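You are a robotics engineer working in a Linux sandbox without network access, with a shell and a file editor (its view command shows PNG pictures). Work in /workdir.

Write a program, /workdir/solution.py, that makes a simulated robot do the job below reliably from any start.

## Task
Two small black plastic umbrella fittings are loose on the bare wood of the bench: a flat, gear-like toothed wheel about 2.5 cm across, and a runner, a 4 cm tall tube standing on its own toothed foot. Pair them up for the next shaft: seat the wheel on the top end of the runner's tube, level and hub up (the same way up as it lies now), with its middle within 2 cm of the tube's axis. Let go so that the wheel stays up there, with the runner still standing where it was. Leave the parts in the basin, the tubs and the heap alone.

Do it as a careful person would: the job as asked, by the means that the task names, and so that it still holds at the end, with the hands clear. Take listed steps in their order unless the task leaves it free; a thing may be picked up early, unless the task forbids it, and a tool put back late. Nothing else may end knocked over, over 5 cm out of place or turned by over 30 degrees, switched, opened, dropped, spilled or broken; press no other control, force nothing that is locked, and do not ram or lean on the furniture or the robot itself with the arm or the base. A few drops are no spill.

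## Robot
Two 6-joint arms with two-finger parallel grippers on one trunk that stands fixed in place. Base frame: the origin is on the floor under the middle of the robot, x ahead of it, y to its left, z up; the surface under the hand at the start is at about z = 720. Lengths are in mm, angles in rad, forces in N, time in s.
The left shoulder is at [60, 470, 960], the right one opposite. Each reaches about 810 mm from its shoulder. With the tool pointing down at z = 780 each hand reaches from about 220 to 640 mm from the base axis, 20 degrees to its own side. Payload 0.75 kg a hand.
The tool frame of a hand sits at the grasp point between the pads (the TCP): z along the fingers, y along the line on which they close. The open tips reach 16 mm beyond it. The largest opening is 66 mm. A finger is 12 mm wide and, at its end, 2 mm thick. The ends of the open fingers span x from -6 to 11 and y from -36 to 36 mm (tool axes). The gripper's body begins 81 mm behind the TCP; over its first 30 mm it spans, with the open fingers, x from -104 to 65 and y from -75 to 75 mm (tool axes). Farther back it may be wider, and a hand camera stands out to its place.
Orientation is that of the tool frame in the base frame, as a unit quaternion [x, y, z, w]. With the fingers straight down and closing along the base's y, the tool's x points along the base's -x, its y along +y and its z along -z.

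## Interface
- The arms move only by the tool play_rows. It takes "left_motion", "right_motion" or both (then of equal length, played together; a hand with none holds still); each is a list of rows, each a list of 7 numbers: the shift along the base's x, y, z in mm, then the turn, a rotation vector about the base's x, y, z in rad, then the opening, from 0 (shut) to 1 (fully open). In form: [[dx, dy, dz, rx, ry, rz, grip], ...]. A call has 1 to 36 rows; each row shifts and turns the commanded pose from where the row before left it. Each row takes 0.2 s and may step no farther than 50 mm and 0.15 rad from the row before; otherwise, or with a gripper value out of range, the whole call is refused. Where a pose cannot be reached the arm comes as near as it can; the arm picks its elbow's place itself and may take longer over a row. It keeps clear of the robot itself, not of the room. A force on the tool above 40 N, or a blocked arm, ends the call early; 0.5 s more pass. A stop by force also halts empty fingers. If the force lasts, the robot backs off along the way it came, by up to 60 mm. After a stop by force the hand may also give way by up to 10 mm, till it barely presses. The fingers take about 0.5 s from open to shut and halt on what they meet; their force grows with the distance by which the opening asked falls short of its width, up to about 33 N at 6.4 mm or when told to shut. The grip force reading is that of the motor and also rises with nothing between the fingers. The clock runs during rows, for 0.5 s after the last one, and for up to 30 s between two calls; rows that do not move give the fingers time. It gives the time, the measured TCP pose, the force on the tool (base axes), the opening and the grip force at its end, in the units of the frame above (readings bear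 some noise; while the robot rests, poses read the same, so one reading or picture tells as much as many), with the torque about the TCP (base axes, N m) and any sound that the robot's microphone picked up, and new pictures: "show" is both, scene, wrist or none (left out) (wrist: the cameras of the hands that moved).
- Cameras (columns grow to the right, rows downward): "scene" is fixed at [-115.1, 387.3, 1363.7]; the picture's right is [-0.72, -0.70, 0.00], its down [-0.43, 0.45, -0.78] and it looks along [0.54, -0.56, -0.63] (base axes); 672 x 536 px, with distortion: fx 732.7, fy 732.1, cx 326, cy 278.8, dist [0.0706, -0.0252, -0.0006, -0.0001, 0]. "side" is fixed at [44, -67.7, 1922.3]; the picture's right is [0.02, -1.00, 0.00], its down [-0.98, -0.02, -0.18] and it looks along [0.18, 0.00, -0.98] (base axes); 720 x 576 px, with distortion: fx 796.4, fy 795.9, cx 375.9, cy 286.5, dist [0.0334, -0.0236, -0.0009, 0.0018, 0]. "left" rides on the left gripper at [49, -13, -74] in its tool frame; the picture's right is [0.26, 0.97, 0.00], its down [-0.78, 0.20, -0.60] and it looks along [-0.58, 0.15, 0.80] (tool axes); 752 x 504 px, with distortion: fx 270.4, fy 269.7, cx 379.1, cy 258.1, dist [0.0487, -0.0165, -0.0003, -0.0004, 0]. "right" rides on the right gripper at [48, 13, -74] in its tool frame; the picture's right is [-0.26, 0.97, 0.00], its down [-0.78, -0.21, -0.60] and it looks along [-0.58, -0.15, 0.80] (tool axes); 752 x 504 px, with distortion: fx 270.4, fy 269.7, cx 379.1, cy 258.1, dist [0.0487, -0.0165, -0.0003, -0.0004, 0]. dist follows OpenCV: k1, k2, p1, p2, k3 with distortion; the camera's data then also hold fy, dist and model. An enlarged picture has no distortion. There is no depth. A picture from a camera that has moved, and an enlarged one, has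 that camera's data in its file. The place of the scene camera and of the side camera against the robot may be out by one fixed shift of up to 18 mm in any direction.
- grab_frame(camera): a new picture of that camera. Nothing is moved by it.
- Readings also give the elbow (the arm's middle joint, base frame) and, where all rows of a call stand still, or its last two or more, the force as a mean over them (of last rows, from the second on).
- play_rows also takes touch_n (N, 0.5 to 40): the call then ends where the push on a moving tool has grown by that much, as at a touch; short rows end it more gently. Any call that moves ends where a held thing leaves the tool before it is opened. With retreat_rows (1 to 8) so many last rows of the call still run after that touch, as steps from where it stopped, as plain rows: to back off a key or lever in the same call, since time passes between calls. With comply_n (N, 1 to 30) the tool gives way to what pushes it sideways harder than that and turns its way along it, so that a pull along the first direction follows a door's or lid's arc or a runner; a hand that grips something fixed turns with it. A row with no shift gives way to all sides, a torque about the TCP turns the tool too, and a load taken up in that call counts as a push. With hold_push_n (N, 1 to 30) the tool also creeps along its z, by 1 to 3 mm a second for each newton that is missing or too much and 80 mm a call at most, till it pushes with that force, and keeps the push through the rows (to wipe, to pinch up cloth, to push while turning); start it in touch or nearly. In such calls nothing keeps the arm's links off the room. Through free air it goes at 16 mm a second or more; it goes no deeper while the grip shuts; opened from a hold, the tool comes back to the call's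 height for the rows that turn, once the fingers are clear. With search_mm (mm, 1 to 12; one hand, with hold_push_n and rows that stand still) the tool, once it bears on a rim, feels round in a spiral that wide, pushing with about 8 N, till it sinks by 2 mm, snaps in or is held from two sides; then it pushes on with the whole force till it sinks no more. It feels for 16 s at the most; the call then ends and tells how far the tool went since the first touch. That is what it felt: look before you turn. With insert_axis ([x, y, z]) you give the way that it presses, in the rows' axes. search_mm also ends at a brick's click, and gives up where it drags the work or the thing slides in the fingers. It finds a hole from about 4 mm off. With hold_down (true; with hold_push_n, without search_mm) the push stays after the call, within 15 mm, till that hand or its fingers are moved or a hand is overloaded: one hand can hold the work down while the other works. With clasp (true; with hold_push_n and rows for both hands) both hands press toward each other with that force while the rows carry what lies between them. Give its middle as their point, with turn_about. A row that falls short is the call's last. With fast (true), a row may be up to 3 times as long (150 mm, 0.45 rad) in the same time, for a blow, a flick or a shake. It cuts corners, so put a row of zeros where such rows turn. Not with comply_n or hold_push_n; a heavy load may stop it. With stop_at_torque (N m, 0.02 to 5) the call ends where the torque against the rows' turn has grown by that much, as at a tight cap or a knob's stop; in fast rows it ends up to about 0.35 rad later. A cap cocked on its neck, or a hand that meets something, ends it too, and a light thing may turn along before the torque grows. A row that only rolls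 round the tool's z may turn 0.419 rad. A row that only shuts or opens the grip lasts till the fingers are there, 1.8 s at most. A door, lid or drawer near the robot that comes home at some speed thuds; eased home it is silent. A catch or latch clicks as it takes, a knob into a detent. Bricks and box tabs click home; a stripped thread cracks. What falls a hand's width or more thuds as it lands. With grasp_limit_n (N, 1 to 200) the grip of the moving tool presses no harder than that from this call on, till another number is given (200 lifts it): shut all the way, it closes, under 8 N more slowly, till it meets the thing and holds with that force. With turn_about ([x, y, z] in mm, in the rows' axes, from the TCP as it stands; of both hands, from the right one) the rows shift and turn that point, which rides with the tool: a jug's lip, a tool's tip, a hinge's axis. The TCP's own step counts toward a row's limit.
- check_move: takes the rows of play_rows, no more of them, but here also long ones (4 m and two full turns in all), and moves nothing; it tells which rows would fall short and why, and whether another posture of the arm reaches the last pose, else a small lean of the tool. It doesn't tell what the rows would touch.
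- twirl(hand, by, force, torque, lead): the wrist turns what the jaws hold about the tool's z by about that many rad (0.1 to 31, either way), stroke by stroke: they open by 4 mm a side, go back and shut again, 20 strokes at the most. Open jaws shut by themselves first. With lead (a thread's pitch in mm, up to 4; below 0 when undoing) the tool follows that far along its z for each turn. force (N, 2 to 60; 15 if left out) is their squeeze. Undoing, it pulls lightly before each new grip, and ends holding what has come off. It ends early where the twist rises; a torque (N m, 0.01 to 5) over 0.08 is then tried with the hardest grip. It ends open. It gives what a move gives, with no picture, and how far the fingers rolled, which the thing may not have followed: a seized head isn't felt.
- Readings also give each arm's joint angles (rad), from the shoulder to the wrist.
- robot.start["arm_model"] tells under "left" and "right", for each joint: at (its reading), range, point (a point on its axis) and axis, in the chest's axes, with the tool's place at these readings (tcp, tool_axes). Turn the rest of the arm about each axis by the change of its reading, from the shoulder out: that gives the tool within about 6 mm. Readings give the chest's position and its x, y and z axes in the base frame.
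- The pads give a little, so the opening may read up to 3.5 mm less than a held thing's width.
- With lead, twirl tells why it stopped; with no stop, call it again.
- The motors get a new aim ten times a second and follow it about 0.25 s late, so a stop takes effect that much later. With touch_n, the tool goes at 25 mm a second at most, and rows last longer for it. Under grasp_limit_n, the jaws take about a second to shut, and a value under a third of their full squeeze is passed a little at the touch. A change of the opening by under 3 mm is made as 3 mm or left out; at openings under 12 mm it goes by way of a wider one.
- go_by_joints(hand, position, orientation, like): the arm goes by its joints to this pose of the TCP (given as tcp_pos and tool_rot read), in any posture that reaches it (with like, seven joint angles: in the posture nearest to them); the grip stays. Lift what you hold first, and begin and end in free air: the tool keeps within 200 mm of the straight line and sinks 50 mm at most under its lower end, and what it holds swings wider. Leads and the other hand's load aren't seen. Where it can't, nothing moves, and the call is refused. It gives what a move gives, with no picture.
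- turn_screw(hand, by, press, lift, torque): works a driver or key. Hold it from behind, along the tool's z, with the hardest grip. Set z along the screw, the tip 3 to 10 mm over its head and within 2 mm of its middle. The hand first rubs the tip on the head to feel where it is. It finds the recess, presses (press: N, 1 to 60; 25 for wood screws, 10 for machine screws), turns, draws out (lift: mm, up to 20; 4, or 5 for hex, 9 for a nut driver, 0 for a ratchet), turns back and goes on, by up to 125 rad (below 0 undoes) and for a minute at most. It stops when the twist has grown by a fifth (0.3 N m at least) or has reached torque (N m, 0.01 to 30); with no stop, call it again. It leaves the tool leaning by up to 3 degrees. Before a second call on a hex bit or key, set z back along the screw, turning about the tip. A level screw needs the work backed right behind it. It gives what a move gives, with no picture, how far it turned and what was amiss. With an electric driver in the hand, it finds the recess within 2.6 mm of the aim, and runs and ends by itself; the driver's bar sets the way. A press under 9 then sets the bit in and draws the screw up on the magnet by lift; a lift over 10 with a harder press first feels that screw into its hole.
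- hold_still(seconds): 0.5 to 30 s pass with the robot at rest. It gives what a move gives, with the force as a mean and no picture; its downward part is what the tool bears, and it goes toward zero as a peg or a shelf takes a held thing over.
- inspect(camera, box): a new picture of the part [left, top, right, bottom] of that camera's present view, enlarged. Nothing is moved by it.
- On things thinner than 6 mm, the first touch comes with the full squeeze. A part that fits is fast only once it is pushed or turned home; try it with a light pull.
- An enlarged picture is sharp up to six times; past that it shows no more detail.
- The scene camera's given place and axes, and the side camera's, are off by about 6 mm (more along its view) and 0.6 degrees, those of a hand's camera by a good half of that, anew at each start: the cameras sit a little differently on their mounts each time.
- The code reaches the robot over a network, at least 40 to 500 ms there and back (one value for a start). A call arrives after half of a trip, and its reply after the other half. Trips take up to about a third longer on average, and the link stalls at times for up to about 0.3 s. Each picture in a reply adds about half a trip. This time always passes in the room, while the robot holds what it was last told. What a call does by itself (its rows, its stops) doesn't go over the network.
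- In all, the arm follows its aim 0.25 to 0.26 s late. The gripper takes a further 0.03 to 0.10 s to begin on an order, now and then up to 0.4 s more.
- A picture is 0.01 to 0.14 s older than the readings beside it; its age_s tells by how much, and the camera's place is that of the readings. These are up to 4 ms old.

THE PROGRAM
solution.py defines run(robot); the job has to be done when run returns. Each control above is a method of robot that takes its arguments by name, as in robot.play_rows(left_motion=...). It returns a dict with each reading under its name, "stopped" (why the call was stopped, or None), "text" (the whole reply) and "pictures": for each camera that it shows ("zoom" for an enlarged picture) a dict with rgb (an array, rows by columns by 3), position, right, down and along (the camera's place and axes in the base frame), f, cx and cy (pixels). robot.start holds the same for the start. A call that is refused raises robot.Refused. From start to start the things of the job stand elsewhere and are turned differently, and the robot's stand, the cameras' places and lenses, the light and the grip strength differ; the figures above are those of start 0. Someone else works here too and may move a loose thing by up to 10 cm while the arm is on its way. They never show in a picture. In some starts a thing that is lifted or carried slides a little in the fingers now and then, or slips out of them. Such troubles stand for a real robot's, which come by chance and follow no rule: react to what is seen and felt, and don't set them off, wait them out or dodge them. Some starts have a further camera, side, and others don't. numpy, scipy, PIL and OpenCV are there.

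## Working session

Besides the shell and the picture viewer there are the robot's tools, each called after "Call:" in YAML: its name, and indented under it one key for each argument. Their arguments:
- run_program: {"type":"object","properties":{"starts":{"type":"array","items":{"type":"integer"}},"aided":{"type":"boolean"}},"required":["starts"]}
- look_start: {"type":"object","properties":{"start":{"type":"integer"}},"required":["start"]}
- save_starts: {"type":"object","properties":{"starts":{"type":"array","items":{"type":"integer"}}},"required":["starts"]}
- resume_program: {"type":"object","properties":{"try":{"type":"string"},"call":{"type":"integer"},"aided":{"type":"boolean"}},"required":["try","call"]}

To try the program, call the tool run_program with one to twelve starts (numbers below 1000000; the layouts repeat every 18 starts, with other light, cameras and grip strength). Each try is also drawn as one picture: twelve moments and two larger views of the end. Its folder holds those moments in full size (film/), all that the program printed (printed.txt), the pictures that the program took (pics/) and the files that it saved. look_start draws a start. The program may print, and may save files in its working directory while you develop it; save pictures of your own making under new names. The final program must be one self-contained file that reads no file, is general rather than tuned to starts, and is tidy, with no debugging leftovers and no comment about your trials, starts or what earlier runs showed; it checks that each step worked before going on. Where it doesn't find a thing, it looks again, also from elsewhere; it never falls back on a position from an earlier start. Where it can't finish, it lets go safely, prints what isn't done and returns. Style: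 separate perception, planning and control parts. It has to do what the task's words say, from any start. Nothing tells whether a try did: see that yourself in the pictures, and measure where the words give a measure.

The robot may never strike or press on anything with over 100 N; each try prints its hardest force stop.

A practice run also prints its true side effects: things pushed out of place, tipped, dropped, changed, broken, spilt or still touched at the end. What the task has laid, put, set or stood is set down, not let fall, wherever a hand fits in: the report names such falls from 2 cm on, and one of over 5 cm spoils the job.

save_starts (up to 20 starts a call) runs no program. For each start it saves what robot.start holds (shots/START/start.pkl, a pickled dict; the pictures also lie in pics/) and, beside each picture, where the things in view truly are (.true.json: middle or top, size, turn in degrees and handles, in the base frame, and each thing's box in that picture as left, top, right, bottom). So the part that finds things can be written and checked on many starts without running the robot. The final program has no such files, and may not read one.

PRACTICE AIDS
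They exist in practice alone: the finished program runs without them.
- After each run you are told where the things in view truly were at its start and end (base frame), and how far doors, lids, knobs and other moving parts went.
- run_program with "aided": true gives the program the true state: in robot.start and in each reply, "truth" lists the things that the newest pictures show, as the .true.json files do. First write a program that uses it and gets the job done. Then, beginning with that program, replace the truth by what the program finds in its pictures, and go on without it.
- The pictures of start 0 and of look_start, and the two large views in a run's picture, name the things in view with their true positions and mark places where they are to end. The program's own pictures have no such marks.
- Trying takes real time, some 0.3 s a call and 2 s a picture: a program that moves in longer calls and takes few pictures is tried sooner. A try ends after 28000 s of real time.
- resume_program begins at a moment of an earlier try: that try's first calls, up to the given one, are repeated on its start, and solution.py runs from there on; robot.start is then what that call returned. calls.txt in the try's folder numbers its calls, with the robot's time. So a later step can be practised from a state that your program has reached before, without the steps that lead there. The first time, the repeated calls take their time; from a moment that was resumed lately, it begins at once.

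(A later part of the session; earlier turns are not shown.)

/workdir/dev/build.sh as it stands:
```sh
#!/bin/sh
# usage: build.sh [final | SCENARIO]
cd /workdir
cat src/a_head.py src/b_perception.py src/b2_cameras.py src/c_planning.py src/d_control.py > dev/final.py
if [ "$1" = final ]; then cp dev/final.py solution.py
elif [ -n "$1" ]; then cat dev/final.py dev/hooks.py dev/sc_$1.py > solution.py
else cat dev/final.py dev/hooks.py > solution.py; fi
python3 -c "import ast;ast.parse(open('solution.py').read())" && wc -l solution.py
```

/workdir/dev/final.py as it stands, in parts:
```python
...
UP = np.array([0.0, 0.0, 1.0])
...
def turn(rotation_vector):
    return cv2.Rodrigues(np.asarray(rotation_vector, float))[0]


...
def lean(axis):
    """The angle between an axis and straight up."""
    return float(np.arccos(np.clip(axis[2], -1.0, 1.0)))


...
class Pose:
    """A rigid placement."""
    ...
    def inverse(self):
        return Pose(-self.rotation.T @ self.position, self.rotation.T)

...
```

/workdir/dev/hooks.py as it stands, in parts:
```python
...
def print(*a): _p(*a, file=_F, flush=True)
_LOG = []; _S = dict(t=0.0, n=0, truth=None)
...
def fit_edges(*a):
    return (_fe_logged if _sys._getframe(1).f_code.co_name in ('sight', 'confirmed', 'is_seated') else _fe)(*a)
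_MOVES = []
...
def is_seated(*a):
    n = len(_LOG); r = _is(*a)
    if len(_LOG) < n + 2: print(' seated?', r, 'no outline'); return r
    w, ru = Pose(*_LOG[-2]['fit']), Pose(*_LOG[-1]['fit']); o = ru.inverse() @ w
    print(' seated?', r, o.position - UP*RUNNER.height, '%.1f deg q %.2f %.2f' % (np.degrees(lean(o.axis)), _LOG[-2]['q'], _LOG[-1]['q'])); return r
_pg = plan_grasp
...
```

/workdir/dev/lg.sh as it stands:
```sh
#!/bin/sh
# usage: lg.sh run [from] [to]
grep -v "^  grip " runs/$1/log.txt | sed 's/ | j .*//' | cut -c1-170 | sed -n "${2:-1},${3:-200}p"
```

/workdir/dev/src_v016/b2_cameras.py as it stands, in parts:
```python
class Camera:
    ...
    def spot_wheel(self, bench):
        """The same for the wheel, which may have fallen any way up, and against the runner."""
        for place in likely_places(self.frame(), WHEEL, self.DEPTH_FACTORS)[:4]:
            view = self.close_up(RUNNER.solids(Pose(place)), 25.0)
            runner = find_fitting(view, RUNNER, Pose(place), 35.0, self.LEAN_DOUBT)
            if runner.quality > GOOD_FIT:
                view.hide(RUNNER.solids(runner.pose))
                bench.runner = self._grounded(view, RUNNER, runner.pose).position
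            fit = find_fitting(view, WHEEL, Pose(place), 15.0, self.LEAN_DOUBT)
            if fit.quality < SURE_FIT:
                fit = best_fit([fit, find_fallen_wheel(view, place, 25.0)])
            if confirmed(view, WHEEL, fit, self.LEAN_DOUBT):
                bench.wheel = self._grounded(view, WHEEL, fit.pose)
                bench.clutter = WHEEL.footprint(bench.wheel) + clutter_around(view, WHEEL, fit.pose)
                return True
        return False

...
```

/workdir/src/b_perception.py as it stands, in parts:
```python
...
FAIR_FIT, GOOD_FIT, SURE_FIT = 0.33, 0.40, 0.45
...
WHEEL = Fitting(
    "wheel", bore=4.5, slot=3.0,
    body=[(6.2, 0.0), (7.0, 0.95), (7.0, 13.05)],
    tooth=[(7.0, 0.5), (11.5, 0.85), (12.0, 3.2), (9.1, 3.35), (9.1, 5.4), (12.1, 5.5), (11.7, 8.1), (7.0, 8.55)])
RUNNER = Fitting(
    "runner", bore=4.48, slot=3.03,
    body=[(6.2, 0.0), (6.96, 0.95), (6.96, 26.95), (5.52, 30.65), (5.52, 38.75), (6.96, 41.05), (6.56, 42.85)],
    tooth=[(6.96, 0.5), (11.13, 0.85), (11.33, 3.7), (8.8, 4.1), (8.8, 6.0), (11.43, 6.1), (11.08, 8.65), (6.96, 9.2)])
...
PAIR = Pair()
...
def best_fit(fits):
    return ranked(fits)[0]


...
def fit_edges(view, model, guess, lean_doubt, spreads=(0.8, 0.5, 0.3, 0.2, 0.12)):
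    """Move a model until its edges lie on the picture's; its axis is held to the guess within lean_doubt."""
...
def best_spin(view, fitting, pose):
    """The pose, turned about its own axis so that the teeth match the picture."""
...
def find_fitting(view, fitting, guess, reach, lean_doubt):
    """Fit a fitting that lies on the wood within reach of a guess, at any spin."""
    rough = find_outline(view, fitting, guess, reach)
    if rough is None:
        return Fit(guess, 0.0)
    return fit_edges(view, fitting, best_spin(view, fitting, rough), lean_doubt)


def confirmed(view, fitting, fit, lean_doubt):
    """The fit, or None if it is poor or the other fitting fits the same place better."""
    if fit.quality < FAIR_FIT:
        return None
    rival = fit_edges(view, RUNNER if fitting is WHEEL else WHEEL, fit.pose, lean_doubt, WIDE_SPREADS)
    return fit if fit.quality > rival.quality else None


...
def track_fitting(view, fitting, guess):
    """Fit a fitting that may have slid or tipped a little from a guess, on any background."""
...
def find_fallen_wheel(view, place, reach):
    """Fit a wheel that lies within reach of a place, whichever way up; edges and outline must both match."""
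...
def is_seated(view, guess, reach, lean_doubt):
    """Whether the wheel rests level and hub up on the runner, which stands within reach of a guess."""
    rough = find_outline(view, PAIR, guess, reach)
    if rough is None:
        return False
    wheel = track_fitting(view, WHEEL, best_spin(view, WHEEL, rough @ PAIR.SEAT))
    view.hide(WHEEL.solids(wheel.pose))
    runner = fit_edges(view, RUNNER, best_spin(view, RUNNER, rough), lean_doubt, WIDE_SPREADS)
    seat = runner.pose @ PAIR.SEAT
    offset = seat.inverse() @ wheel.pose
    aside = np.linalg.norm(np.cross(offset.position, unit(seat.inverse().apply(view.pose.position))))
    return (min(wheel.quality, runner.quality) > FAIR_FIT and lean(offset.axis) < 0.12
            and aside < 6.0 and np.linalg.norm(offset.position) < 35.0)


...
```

```bash
cd /workdir; python3 - <<'EOF'
import re
p='src/b_perception.py'; s=open(p).read()
s=s.replace('''def confirmed(view, fitting, fit, lean_doubt):
    """The fit, or None if it is poor or the other fitting fits the same place better."""
    if fit.quality < FAIR_FIT:
        return None
''','''def right_way_up(view, fit, lean_doubt):
    """The wheel's fit, or the one with the hub on the other side of the teeth if that is clearly better."""
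    flip = Pose(UP * WHEEL.tooth[[0, -1], 1].sum(), turn((np.pi, 0.0, 0.0)))
    flipped = fit_edges(view, WHEEL, fit.pose @ flip, lean_doubt)
    return flipped if flipped.quality > fit.quality + 0.03 else fit


def confirmed(view, fitting, fit, lean_doubt):
    """The fit, or None if it is poor, the wrong way up, or the other fitting fits the same place better."""
    if fit.quality < FAIR_FIT or (fitting is WHEEL and right_way_up(view, fit, lean_doubt) is not fit):
        return None
''')
s=s.replace('''    wheel = track_fitting(view, WHEEL, best_spin(view, WHEEL, rough @ PAIR.SEAT))
''','''    wheel = right_way_up(view, track_fitting(view, WHEEL, best_spin(view, WHEEL, rough @ PAIR.SEAT)), 0.1)
''')
open(p,'w').write(s)
p='src/b2_cameras.py'; s=open(p).read()
s=s.replace('''            fit = find_fitting(view, WHEEL, Pose(place), 15.0, self.LEAN_DOUBT)
            if fit.quality < SURE_FIT:
                fit = best_fit([fit, find_fallen_wheel(view, place, 25.0)])
''','''            fit = find_fitting(view, WHEEL, Pose(place), 15.0, self.LEAN_DOUBT)
            if fit.quality < SURE_FIT:
                fit = best_fit([fit, find_fallen_wheel(view, place, 25.0)])
            fit = right_way_up(view, fit, self.LEAN_DOUBT)
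''')
open(p,'w').write(s)
p='dev/hooks.py'; s=open(p).read()
s=s.replace("in ('sight', 'confirmed', 'is_seated')","in ('sight', 'confirmed', 'is_seated', 'right_way_up')")
s=s.replace("""    if len(_LOG) < n + 2: print(' seated?', r, 'no outline'); return r
    w, ru = Pose(*_LOG[-2]['fit']), Pose(*_LOG[-1]['fit']); o = ru.inverse() @ w
    print(' seated?', r, o.position - UP*RUNNER.height, '%.1f deg q %.2f %.2f' % (np.degrees(lean(o.axis)), _LOG[-2]['q'], _LOG[-1]['q'])); return r""",
"""    if len(_LOG) < n + 3: print(' seated?', r, 'no outline'); return r
    w, ru = Pose(*_LOG[-3]['fit']), Pose(*_LOG[-1]['fit']); o = ru.inverse() @ w
    print(' seated?', r, o.position - UP*RUNNER.height, '%.1f deg q %.2f (flip %.2f) %.2f' % (np.degrees(lean(o.axis)), _LOG[-3]['q'], _LOG[-2]['q'], _LOG[-1]['q'])); return r""")
open(p,'w').write(s)
EOF
dev/build.sh drop
```

```text
1486 solution.py
```

Call:
run_program:
  starts: [1]
  aided: true

```text
start 1: the program ran to its end; ended at 155 s after 99 calls; force stops 0; side effects: fallen notch0 was dropped, not set down; picture: runs/019_start1/film.png
truly, at the start (base frame, mm): fallen notch middle [309.0, 212.0, 726.0], turned -18.0 degrees; upright runner in the heap middle [364.0, 74.0, 742.0], turned 75.0 degrees; stretcher middle [478.0, -11.0, 721.0], turned to 0.0 degrees (shut 0.0, open 165.0); stretcher middle [496.0, -15.0, 721.0], turned to 0.0 degrees (shut 0.0, open 165.0); stretcher middle [512.0, -19.0, 721.0], turned to 0.0 degrees (shut 0.0, open 165.0); stretcher middle [530.0, -11.0, 721.0], turned to 0.0 degrees (shut 0.0, open 165.0); umbrella rib middle [475.0, 133.0, 721.0], turned -90.0 degrees; umbrella rib middle [493.0, 129.0, 721.0], turned -90.0 degrees; stretcher middle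 [546.0, -15.0, 721.0], turned to 0.0 degrees (shut 0.0, open 165.0); umbrella rib middle [509.0, 125.0, 721.0], turned -90.0 degrees; stretcher middle [564.0, -19.0, 721.0], turned to 0.0 degrees (shut 0.0, open 165.0); umbrella rib middle [527.0, 133.0, 721.0], turned -90.0 degrees; stretcher middle [580.0, -11.0, 721.0], turned to 0.0 degrees (shut 0.0, open 165.0); umbrella rib middle [543.0, 129.0, 721.0], turned -90.0 degrees; umbrella rib middle [561.0, 125.0, 721.0], turned -90.0 degrees; stretcher middle [598.0, -15.0, 721.0], turned to 0.0 degrees (shut 0.0, open 165.0)
truly, at the end (base frame, mm): fallen notch middle [363.0, 74.0, 770.0], turned 171.0 degrees; upright runner in the heap middle [364.0, 74.0, 742.0], turned 75.0 degrees; spare end of the tie wire of the set middle [369.0, 461.0, 721.0], turned to -0.0 degrees (shut -130.0, open 130.0); spare end of the tie wire of the set middle [352.0, 460.0, 721.0], turned 5.0 degrees; spare end of the tie wire of the set middle [385.0, 463.0, 721.0], turned to -0.0 degrees (shut -130.0, open 130.0); tie wire of the set middle [324.0, 458.0, 722.0], turned to 0.0 degrees (shut -130.0, open 130.0); handle of the blue end nippers middle [504.0, -443.0, 725.0], turned to 15.0 degrees (shut 0.0, open 15.0); blue end nippers middle [522.0, -450.0, 725.0], turned -118.0 degrees; green tub middle [670.0, -390.0, 753.0], turned -90.0 degrees; yellow tub middle [670.0, -520.0, 753.0], turned -90.0 degrees; umbrella rib middle [475.0, 133.0, 721.0], turned -90.0 degrees; umbrella rib middle [493.0, 129.0, 721.0], turned -90.0 degrees; threaded umbrella rib middle [287.0, 722.0, 722.0], turned 95.0 degrees; threaded umbrella rib middle [282.0, 721.0, 722.0], turned 95.0 degrees; threaded umbrella rib middle [277.0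, 721.0, 722.0], turned 95.0 degrees; threaded umbrella rib middle [273.0, 721.0, 722.0], turned 95.0 degrees
truly, parts that move: stretcher turns from 0 (shut) to 165 (open) degrees: 0 at the start, 0 to 0 on the way, 0 at the end; stretcher turns from 0 (shut) to 165 (open) degrees: 0 at the start, 0 to 0 on the way, 0 at the end; stretcher turns from 0 (shut) to 165 (open) degrees: 0 at the start, 0 to 0 on the way, 0 at the end; stretcher turns from 0 (shut) to 165 (open) degrees: 0 at the start, 0 to 0 on the way, 0 at the end; stretcher turns from 0 (shut) to 165 (open) degrees: 0 at the start, 0 to 0 on the way, 0 at the end; stretcher turns from 0 (shut) to 165 (open) degrees: 0 at the start, 0 to 0 on the way, 0 at the end; stretcher turns from 0 (shut) to 165 (open) degrees: 0 at the start, 0 to 0 on the way, 0 at the end; stretcher turns from 0 (shut) to 165 (open) degrees: 0 at the start, 0 to 0 on the way, 0 at the end
plan left tilt 24 cost 1.0 swivel -75 [293.5 208.9 720. ] lean 0 lt 24 [348.2  66.  720. ] clutter 0
DROP at [351.8  93.9 840.7] lean 22
plan left tilt 50 cost 6.8 swivel -15 [353.   97.2 730.5] lean 180 lt -130 [366.   73.9 718.5] clutter 4
lay left tilt 40 cost 26.6 swivel -45 [445.5 388.5 731.5] lean 90
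plan left tilt 40 cost 3.4 swivel 134 [439.9 391.1 731.5] lean 90 lt 50 [366.   73.9 718.5] clutter 0
 seated? True [-1.   0.4  0.3] 0.3 deg q 0.51 (flip 0.36) 0.54
 seated? True [-2.5  1.4 -2. ] 0.4 deg q 0.60 (flip 0.41) 0.49
The wheel is seated on the runner.
calls 99 time 154.7
```

```bash
cd /workdir; dev/lg.sh 019_start1 36 190 | grep -v "^  \[" | cut -c1-120; cat runs/019_start1/printed.txt | tail -5
```

```text
   TRUTH fallen notch ([352.0, 95.0, 829.0], 21)
 sweep left to [353.4  92.  819.6] n 9 miss [-1.6  1.9 21.1] [0.4 0.5 0.1]
DROP at [351.8  93.9 840.7] lean 22
 grip call 29 t 40.9 [(40.2, 0.0), (65.9, 0.1)]
   TRUTH fallen notch ([352.0, 96.0, 726.0], 180)
 grip call 30 t 43.0 [(0.0, 16.2), (65.9, 0.0)]
 grip call 31 t 44.9 [(36.0, 0.0), (65.9, 0.2)]
plan left tilt 50 cost 6.8 swivel -15 [353.   97.2 730.5] lean 180 lt -130 [366.   73.9 718.5] clutter 4
 sweep left to [337.  134.8 805.7] n 16 miss [-1.2  1.1 14.7] [1.3 0.9 0.1]
 grip call 36 t 56.5 [(36.0, 0.0), (65.9, 0.0)]
 move [  1.5 -16.7 -30.5] [-2.3  1.7  0. ] -> miss [-0.1  0.7 -2.5] [0.6 0.1 0. ]
 move [  7.8 -20.4 -29. ] [-0.5  0.1 -0. ] -> miss [ 0.4  2.5 -1.5] [0.5 0.1 0.2]
 move [ -0.8  -2.5 -10.8] [-0.7  0.  -0.2] -> miss [0.9 0.5 0. ] [0.1 0.2 0.5]
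 move [-1.1 -0.4 -7.4] [-0.  -0.1 -0.5] -> miss [-0.1  0.6 -0.7] [-0.   0.   0.4]
 grip call 52 t 71.5 [(23.0, 19.1), (65.9, 0.1)]
   TRUTH fallen notch ([352.0, 96.0, 727.0], 180)
   TRUTH fallen notch ([352.0, 95.0, 727.0], 180)
lay left tilt 40 cost 26.6 swivel -45 [445.5 388.5 731.5] lean 90
   TRUTH fallen notch ([355.0, 91.0, 794.0], 180)
 move [ 0.  0. 64.] [0. 0. 0.] -> miss [ 3.6 -4.1  2.4] [ 0.  -0.2  0. ]
   TRUTH fallen notch ([449.0, 368.0, 816.0], 91)
 sweep left to [463.9 359.9 807.7] n 29 miss [-4.3 -2.5 20.9] [-0.   0.6 -0.1]
   TRUTH fallen notch ([433.0, 393.0, 753.0], 90)
 move [ -9.6  24.1 -60.9] [ 0.  -0.6  0.1] -> miss [-6.2  1.1 -1.8] [0.3 1.9 0.2]
   TRUTH fallen notch ([433.0, 396.0, 736.0], 90)
 move [  4.5   1.6 -16.2] [-0.3 -1.9 -0.2] -> miss [-5.3  1.2 -1.1] [0.3 1.  0.1]
   TRUTH fallen notch ([432.0, 396.0, 732.0], 90)
   TRUTH fallen notch ([433.0, 397.0, 732.0], 89)
 grip call 63 t 92.8 [(35.8, 0.0), (65.9, 0.0)]
   TRUTH fallen notch ([429.0, 394.0, 732.0], 90)
 move [ 0.   0.  62.4] [ 0.  0. -0.] -> miss [ 1.2 -1.3  1.6] [0.1 0.6 0.1]
plan left tilt 40 cost 3.4 swivel 134 [439.9 391.1 731.5] lean 90 lt 50 [366.   73.9 718.5] clutter 0
 sweep left to [416.5 426.8 808. ] n 38 miss [-4.3  0.5 15.4] [-0.3  1.6 -0.5]
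 grip call 69 t 109.3 [(36.2, 0.1), (65.9, 0.2)]
 move [ -1.3 -14.9 -35.4] [-1.1 -2.6  0.4] -> miss [-4.3  0.9 -0.5] [0.4 0.2 0.3]
 move [ 13.9 -16.8 -29.8] [-0.6 -0.3 -0.2] -> miss [-2.3  2.2  0.6] [0.3 0.3 0.2]
 move [  2.2  -2.1 -12.3] [-0.5 -0.4 -0.2] -> miss [-0.2  0.6 -1.3] [ 0.4 -0.1 -0.1]
 move [ 0.1 -1.  -6.8] [-0.4  0.   0.1] -> miss [0.1 0.8 0.4] [0.3 0.2 0.1]
 grip call 79 t 120.4 [(23.2, 19.8), (65.9, 0.0)]
   TRUTH fallen notch ([430.0, 395.0, 733.0], 90)
   TRUTH fallen notch ([434.0, 396.0, 800.0], 90)
 move [ 0.  0. 61.] [ 0. -0.  0.] -> miss [3.6 2.1 5.1] [ 0.7 -0.8 -0. ]
   TRUTH fallen notch ([385.0, 168.0, 800.0], 27)
   TRUTH fallen notch ([366.0, 74.0, 815.0], 3)
 sweep left to [370.3  79.5 800.3] n 51 miss [-0.8  4.3 20.8] [0.8 0.4 0.3]
   TRUTH fallen notch ([361.0, 75.0, 785.0], 0)
 move [ -2.3  -0.7 -26.2] [ 2.6 -0.5 -0.1] -> miss [-2.6  2.2 -2.7] [-0.2  0.3 -0.4]
   TRUTH fallen notch ([363.0, 74.0, 776.0], 0)
 move [ 2.9 -2.  -7.9] [ 0.3 -0.5 -0. ] -> miss [-1.1  0.5 -1.2] [ 0.1  0.2 -0.3]
   TRUTH fallen notch ([363.0, 74.0, 770.0], 0)
   TRUTH upright runner ([364.0, 74.0, 742.0], 1)
 move [ 0.8 -0.7 -6.1] [ 0.1 -0.3 -0. ] -> miss [0.  0.7 0.5] [ 0.   0.3 -0.1]
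 grip call 95 t 145.9 [(36.2, 0.0), (65.9, 0.1)]
   TRUTH upright runner ([364.0, 74.0, 742.0], 0)
 move [ 0.  0. 25.] [-0.  0.  0.] -> miss [-1.1  0.8 -2.8] [ 0.3  0.4 -0.1]
 seated? True [-1.   0.4  0.3] 0.3 deg q 0.51 (flip 0.36) 0.54
 sweep left to [380. 420. 940.] n 27 miss [-4.1 -1.5 19. ] [ 0.4  1.  -0.6]
 seated? True [-2.5  1.4 -2. ] 0.4 deg q 0.60 (flip 0.41) 0.49
The wheel is seated on the runner.
calls 99 time 154.7
plan left tilt 40 cost 3.4 swivel 134 [439.9 391.1 731.5] lean 90 lt 50 [366.   73.9 718.5] clutter 0
 seated? True [-1.   0.4  0.3] 0.3 deg q 0.51 (flip 0.36) 0.54
 seated? True [-2.5  1.4 -2. ] 0.4 deg q 0.60 (flip 0.41) 0.49
The wheel is seated on the runner.
calls 99 time 154.7
```

View /workdir/runs/019_start1/film.png

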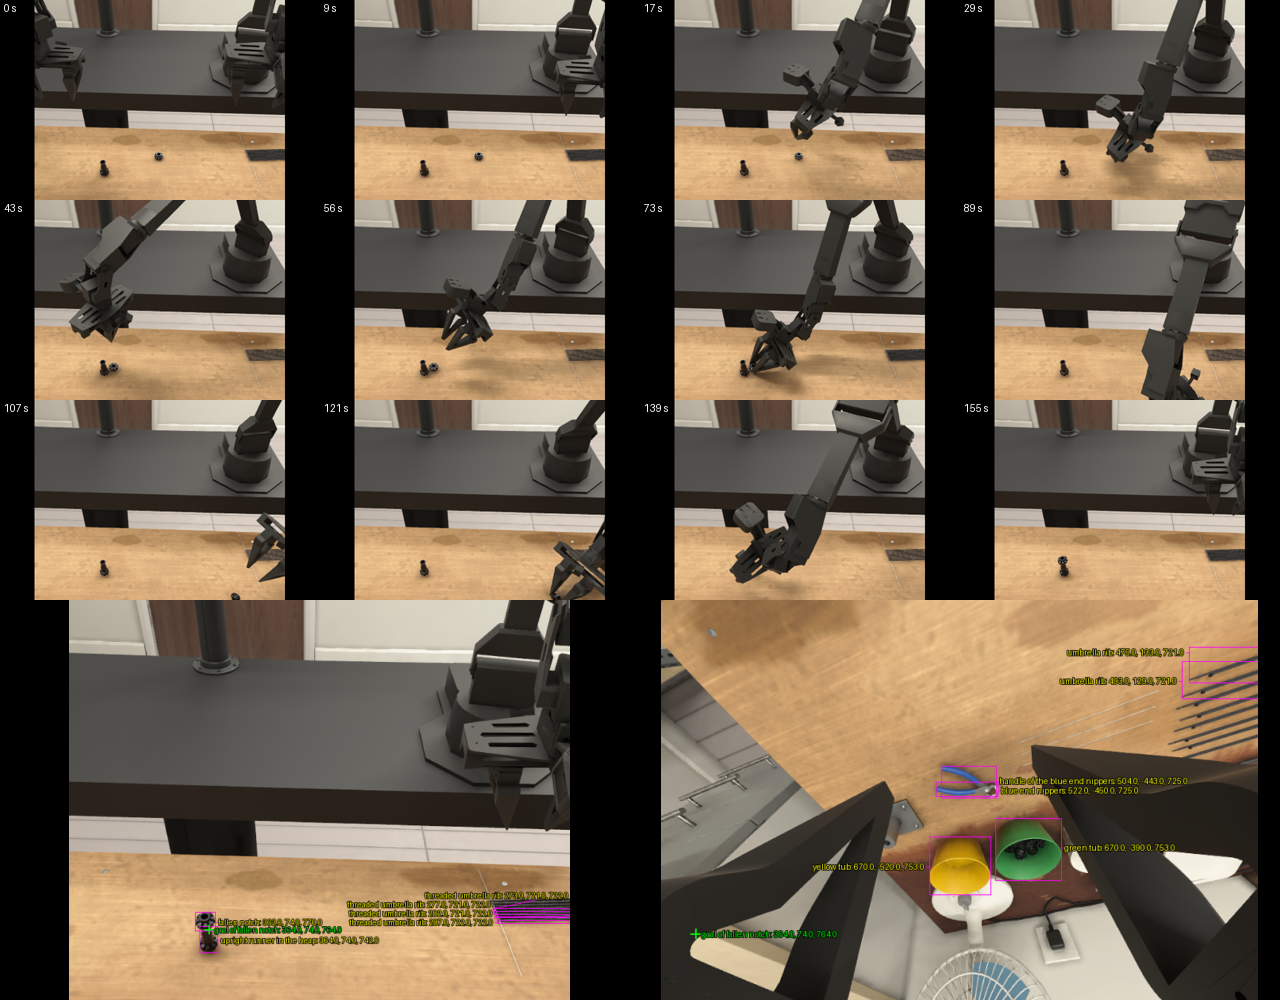

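```bash
cd /workdir; ls runs/013_start39 runs/019_start1; grep -il "dropped" -r runs --include=*.txt --include=*.json | head; for r in 018_start1 018_start5 018_start7 018_start12; do grep -A3 DROP runs/$r/log.txt | cut -c1-120; done; head -c 1500 runs/019_start1/calls.txt
```

```text
runs/013_start39:
calls.txt
film
film.png
fits.pkl
log.txt
moves.pkl
pics
printed.txt
solution.py

runs/019_start1:
calls.txt
film
film.png
fits.pkl
log.txt
moves.pkl
pics
printed.txt
solution.py
DROP at [351.9  93.8 840.8] lean 22
 grip call 28 t 41.0 [(40.2, 0.1), (65.9, 0.1)]
   TRUTH fallen notch ([345.0, 81.0, 728.0], 161)
 grip call 29 t 43.1 [(0.0, 16.6), (65.9, 0.0)]
DROP at [433.8   6.  802.4] lean 1
 grip call 24 t 29.3 [(66.0, 0.0), (40.1, 0.1)]
   TRUTH fallen notch ([433.0, 6.0, 726.0], 0)
 grip call 25 t 31.3 [(66.0, 0.1), (0.0, 14.3)]
DROP at [331.6  87.9 799.8] lean 1
 grip call 26 t 37.9 [(66.0, 0.0), (40.2, 0.1)]
   TRUTH fallen notch ([336.0, 84.0, 726.0], 0)
 grip call 27 t 40.3 [(66.0, 0.0), (0.0, 16.9)]
DROP at [417.1  86.6 796.7] lean 1
 grip call 24 t 34.0 [(66.0, 0.1), (40.1, 0.1)]
   TRUTH fallen notch ([423.0, 80.0, 726.0], 0)
 grip call 25 t 35.1 [(66.0, 0.0), (0.0, 16.5)]
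1 0.9 s go_by_joints
2 2.8 s play_rows
3 3.9 s go_by_joints
4 8.6 s play_rows
5 8.8 s grab_frame
6 9.1 s inspect
7 9.7 s grab_frame
8 10.1 s inspect
9 17.1 s play_rows
10 17.3 s inspect
11 19.2 s play_rows
12 19.4 s inspect
13 19.9 s inspect
14 20.5 s grab_frame
15 21.4 s inspect
16 24.0 s play_rows
17 24.2 s inspect
18 24.6 s grab_frame
19 27.4 s play_rows
20 27.6 s inspect
21 29.2 s play_rows
22 29.4 s inspect
23 31.1 s play_rows
24 31.3 s inspect
25 33.0 s play_rows
26 33.2 s inspect
27 36.2 s play_rows
28 38.9 s play_rows
29 40.9 s play_rows
30 43.0 s play_rows
31 44.9 s play_rows
32 45.1 s grab_frame
33 45.8 s inspect
34 48.3 s inspect
35 55.6 s play_rows
36 56.5 s play_rows
37 56.7 s inspect
38 57.3 s grab_frame
39 58.2 s inspect
40 58.7 s inspect
41 61.1 s play_rows
42 61.3 s inspect
43 61.7 s grab_frame
44 62.5 s inspect
45 63.0 s inspect
46 65.5 s play_rows
47 65.7 s inspect
48 67.4 s play_rows
49 67.5 s inspect
50 69.5 s play_rows
51 69.7 s inspect
52 71.5 s play_rows
53 71.7 s inspect
54 72.7 s grab_frame
55 73.0 s grab_frame
56 77.1 s play_rows
57 83.8 s play_rows
58 86.7 s play_rows
59 88.4 s play_rows
60 89.5 s play_rows
61 90.6 s play_rows
62 91.7 s play_rows
63 92.8 s play_rows
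64 95.5 s play_rows
65 95.7 s grab_frame
66 96.4 s inspect
67 107.2 s play_rows
68 108.4 s play_rows
69 109.3 s play_rows
70 109.5 s inspect
71 112.1 s play_rows
72 112.3 s inspect
73 114.6 s play_rows
74 114.8 s inspect
75 116.7 s play_rows
76 116.9 s inspect
77 118.6 s play_rows
78 11
```

```bash
cd /workdir; grep -v "^  \[" runs/013_start39/log.txt | sed 's/ | j .*//' | cut -c1-150 | head -40; grep -h " sweep" runs/01[2-9]*/log.txt | awk '{print}' | python3 -c "
import sys,re,numpy as np
z=[]
for l in sys.stdin:
    m=re.search(r'to \[(.*?)\] n \d+ miss \[(.*?)\]',l); p=[float(x) for x in m[1].split()]; e=[float(x) for x in m[2].split()]
    if p[2]<900: z.append(e[2])
print(np.percentile(z,[0,5,25,50,75,95,100]))"
```

```text
 sweep left to [380. 420. 940.] n 10 miss [ 0.1 -0.2 16.4] [ 0.5  1.9 -0.2]
 sweep right to [ 380. -420.  940.] n 15 miss [-1.8  1.7 15.8] [-0.5  1.8 -0.2]
plan left tilt 30 cost 0.6 swivel -61 [341.  137.6 720. ] [499.   -6.8 720. ] clutter 0
 sweep left to [350.2 162.5 809. ] n 24 miss [-3.1  3.3 20.3] [0.6 0.6 0.4]
 calib True [ 2.5  1.6 -3. ] [-0.1  0.1 -0.2]
 grip call 11 t 21.6 [(36.0, 0.1), (66.0, 0.1)]
 move [  0.2  -3.3 -42.9] [-0.  -1.5 -0.1] -> miss [ 0.5 -1.2  1.1] [-0.4 -0.3 -0.2]
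 move [ -4.6 -12.2 -30.8] [0.3 0.7 0.2] -> miss [-0.2  1.  -0.3] [ 0.1 -0.  -0.3]
 move [  0.7  -0.9 -14.9] [-0.  -0.   0.3] -> miss [ 0.8 -1.2 -0.7] [0.2 0.1 0.3]
 move [-0.8  1.2 -5.2] [-0.3 -0.2 -0.3] -> miss [ 1.  -1.2  1.2] [-0.1 -0.2  0.1]
 grip call 21 t 35.5 [(23.1, 19.0), (66.0, 0.0)]
  grip [ 6.8  0.4 19.2] axis [-28.6  -0.1 -49.6] w 23.1
 move [ 0.   0.  68.1] [ 0. -0.  0.] -> miss [ 1.4 -1.5  3.2] [-0.1 -0.1 -0.1]
STOPPED 24 stopped in row 12 (left hand): the held thing left the tool; the commanded pose is now the measured one
Trying again: the left arm was stopped: stopped in row 12 (left hand): the held thing left the tool; the commanded pose is now the measured one.
 grip call 25 t 44.1 [(0.0, 1.5), (66.0, 0.1)]
 grip call 26 t 45.5 [(36.0, 0.1), (66.0, 0.2)]
 sweep left to [380. 420. 940.] n 20 miss [ 1.2 -2.5 16.3] [ 0.2  1.3 -0.2]
 sweep left to [320. 230. 870.] n 11 miss [-2.7  4.5 21.6] [0.8 0.8 0.4]
 sweep left to [440. 150. 870.] n 9 miss [-4.1  2.9 18.3] [ 0.9  0.7 -0.4]
 sweep left to [330.  40. 870.] n 9 miss [ 0.9  3.3 17.9] [1.1 0.4 0.2]
 sweep left to [380. 420. 940.] n 18 miss [ 1.3 -3.7 16.1] [ 0.4  1.8 -0.2]
 sweep right to [ 320. -230.  870.] n 11 miss [-3.2 -4.  18.3] [-1.1  1.  -0.7]
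 sweep right to [ 440. -150.  870.] n 9 miss [-5.8 -0.2 15.9] [-1.2  1.2 -0.1]
 sweep right to [330. -40. 870.] n 9 miss [-3.4 -4.  15.2] [-1.7  0.7 -0.6]
 sweep right to [ 380. -420.  940.] n 18 miss [-0.6  0.2 11.8] [-0.5  2.1 -0.1]
Not done: the wheel isn't seated on the runner, as the wheel wasn't found.
calls 91 time 126.4
[-9.   -1.15 12.2  18.15 20.6  23.87 27.4 ]
```

```bash
cd /workdir; cp -r src dev/src_v019; dev/build.sh
```

```text
1466 solution.py
```

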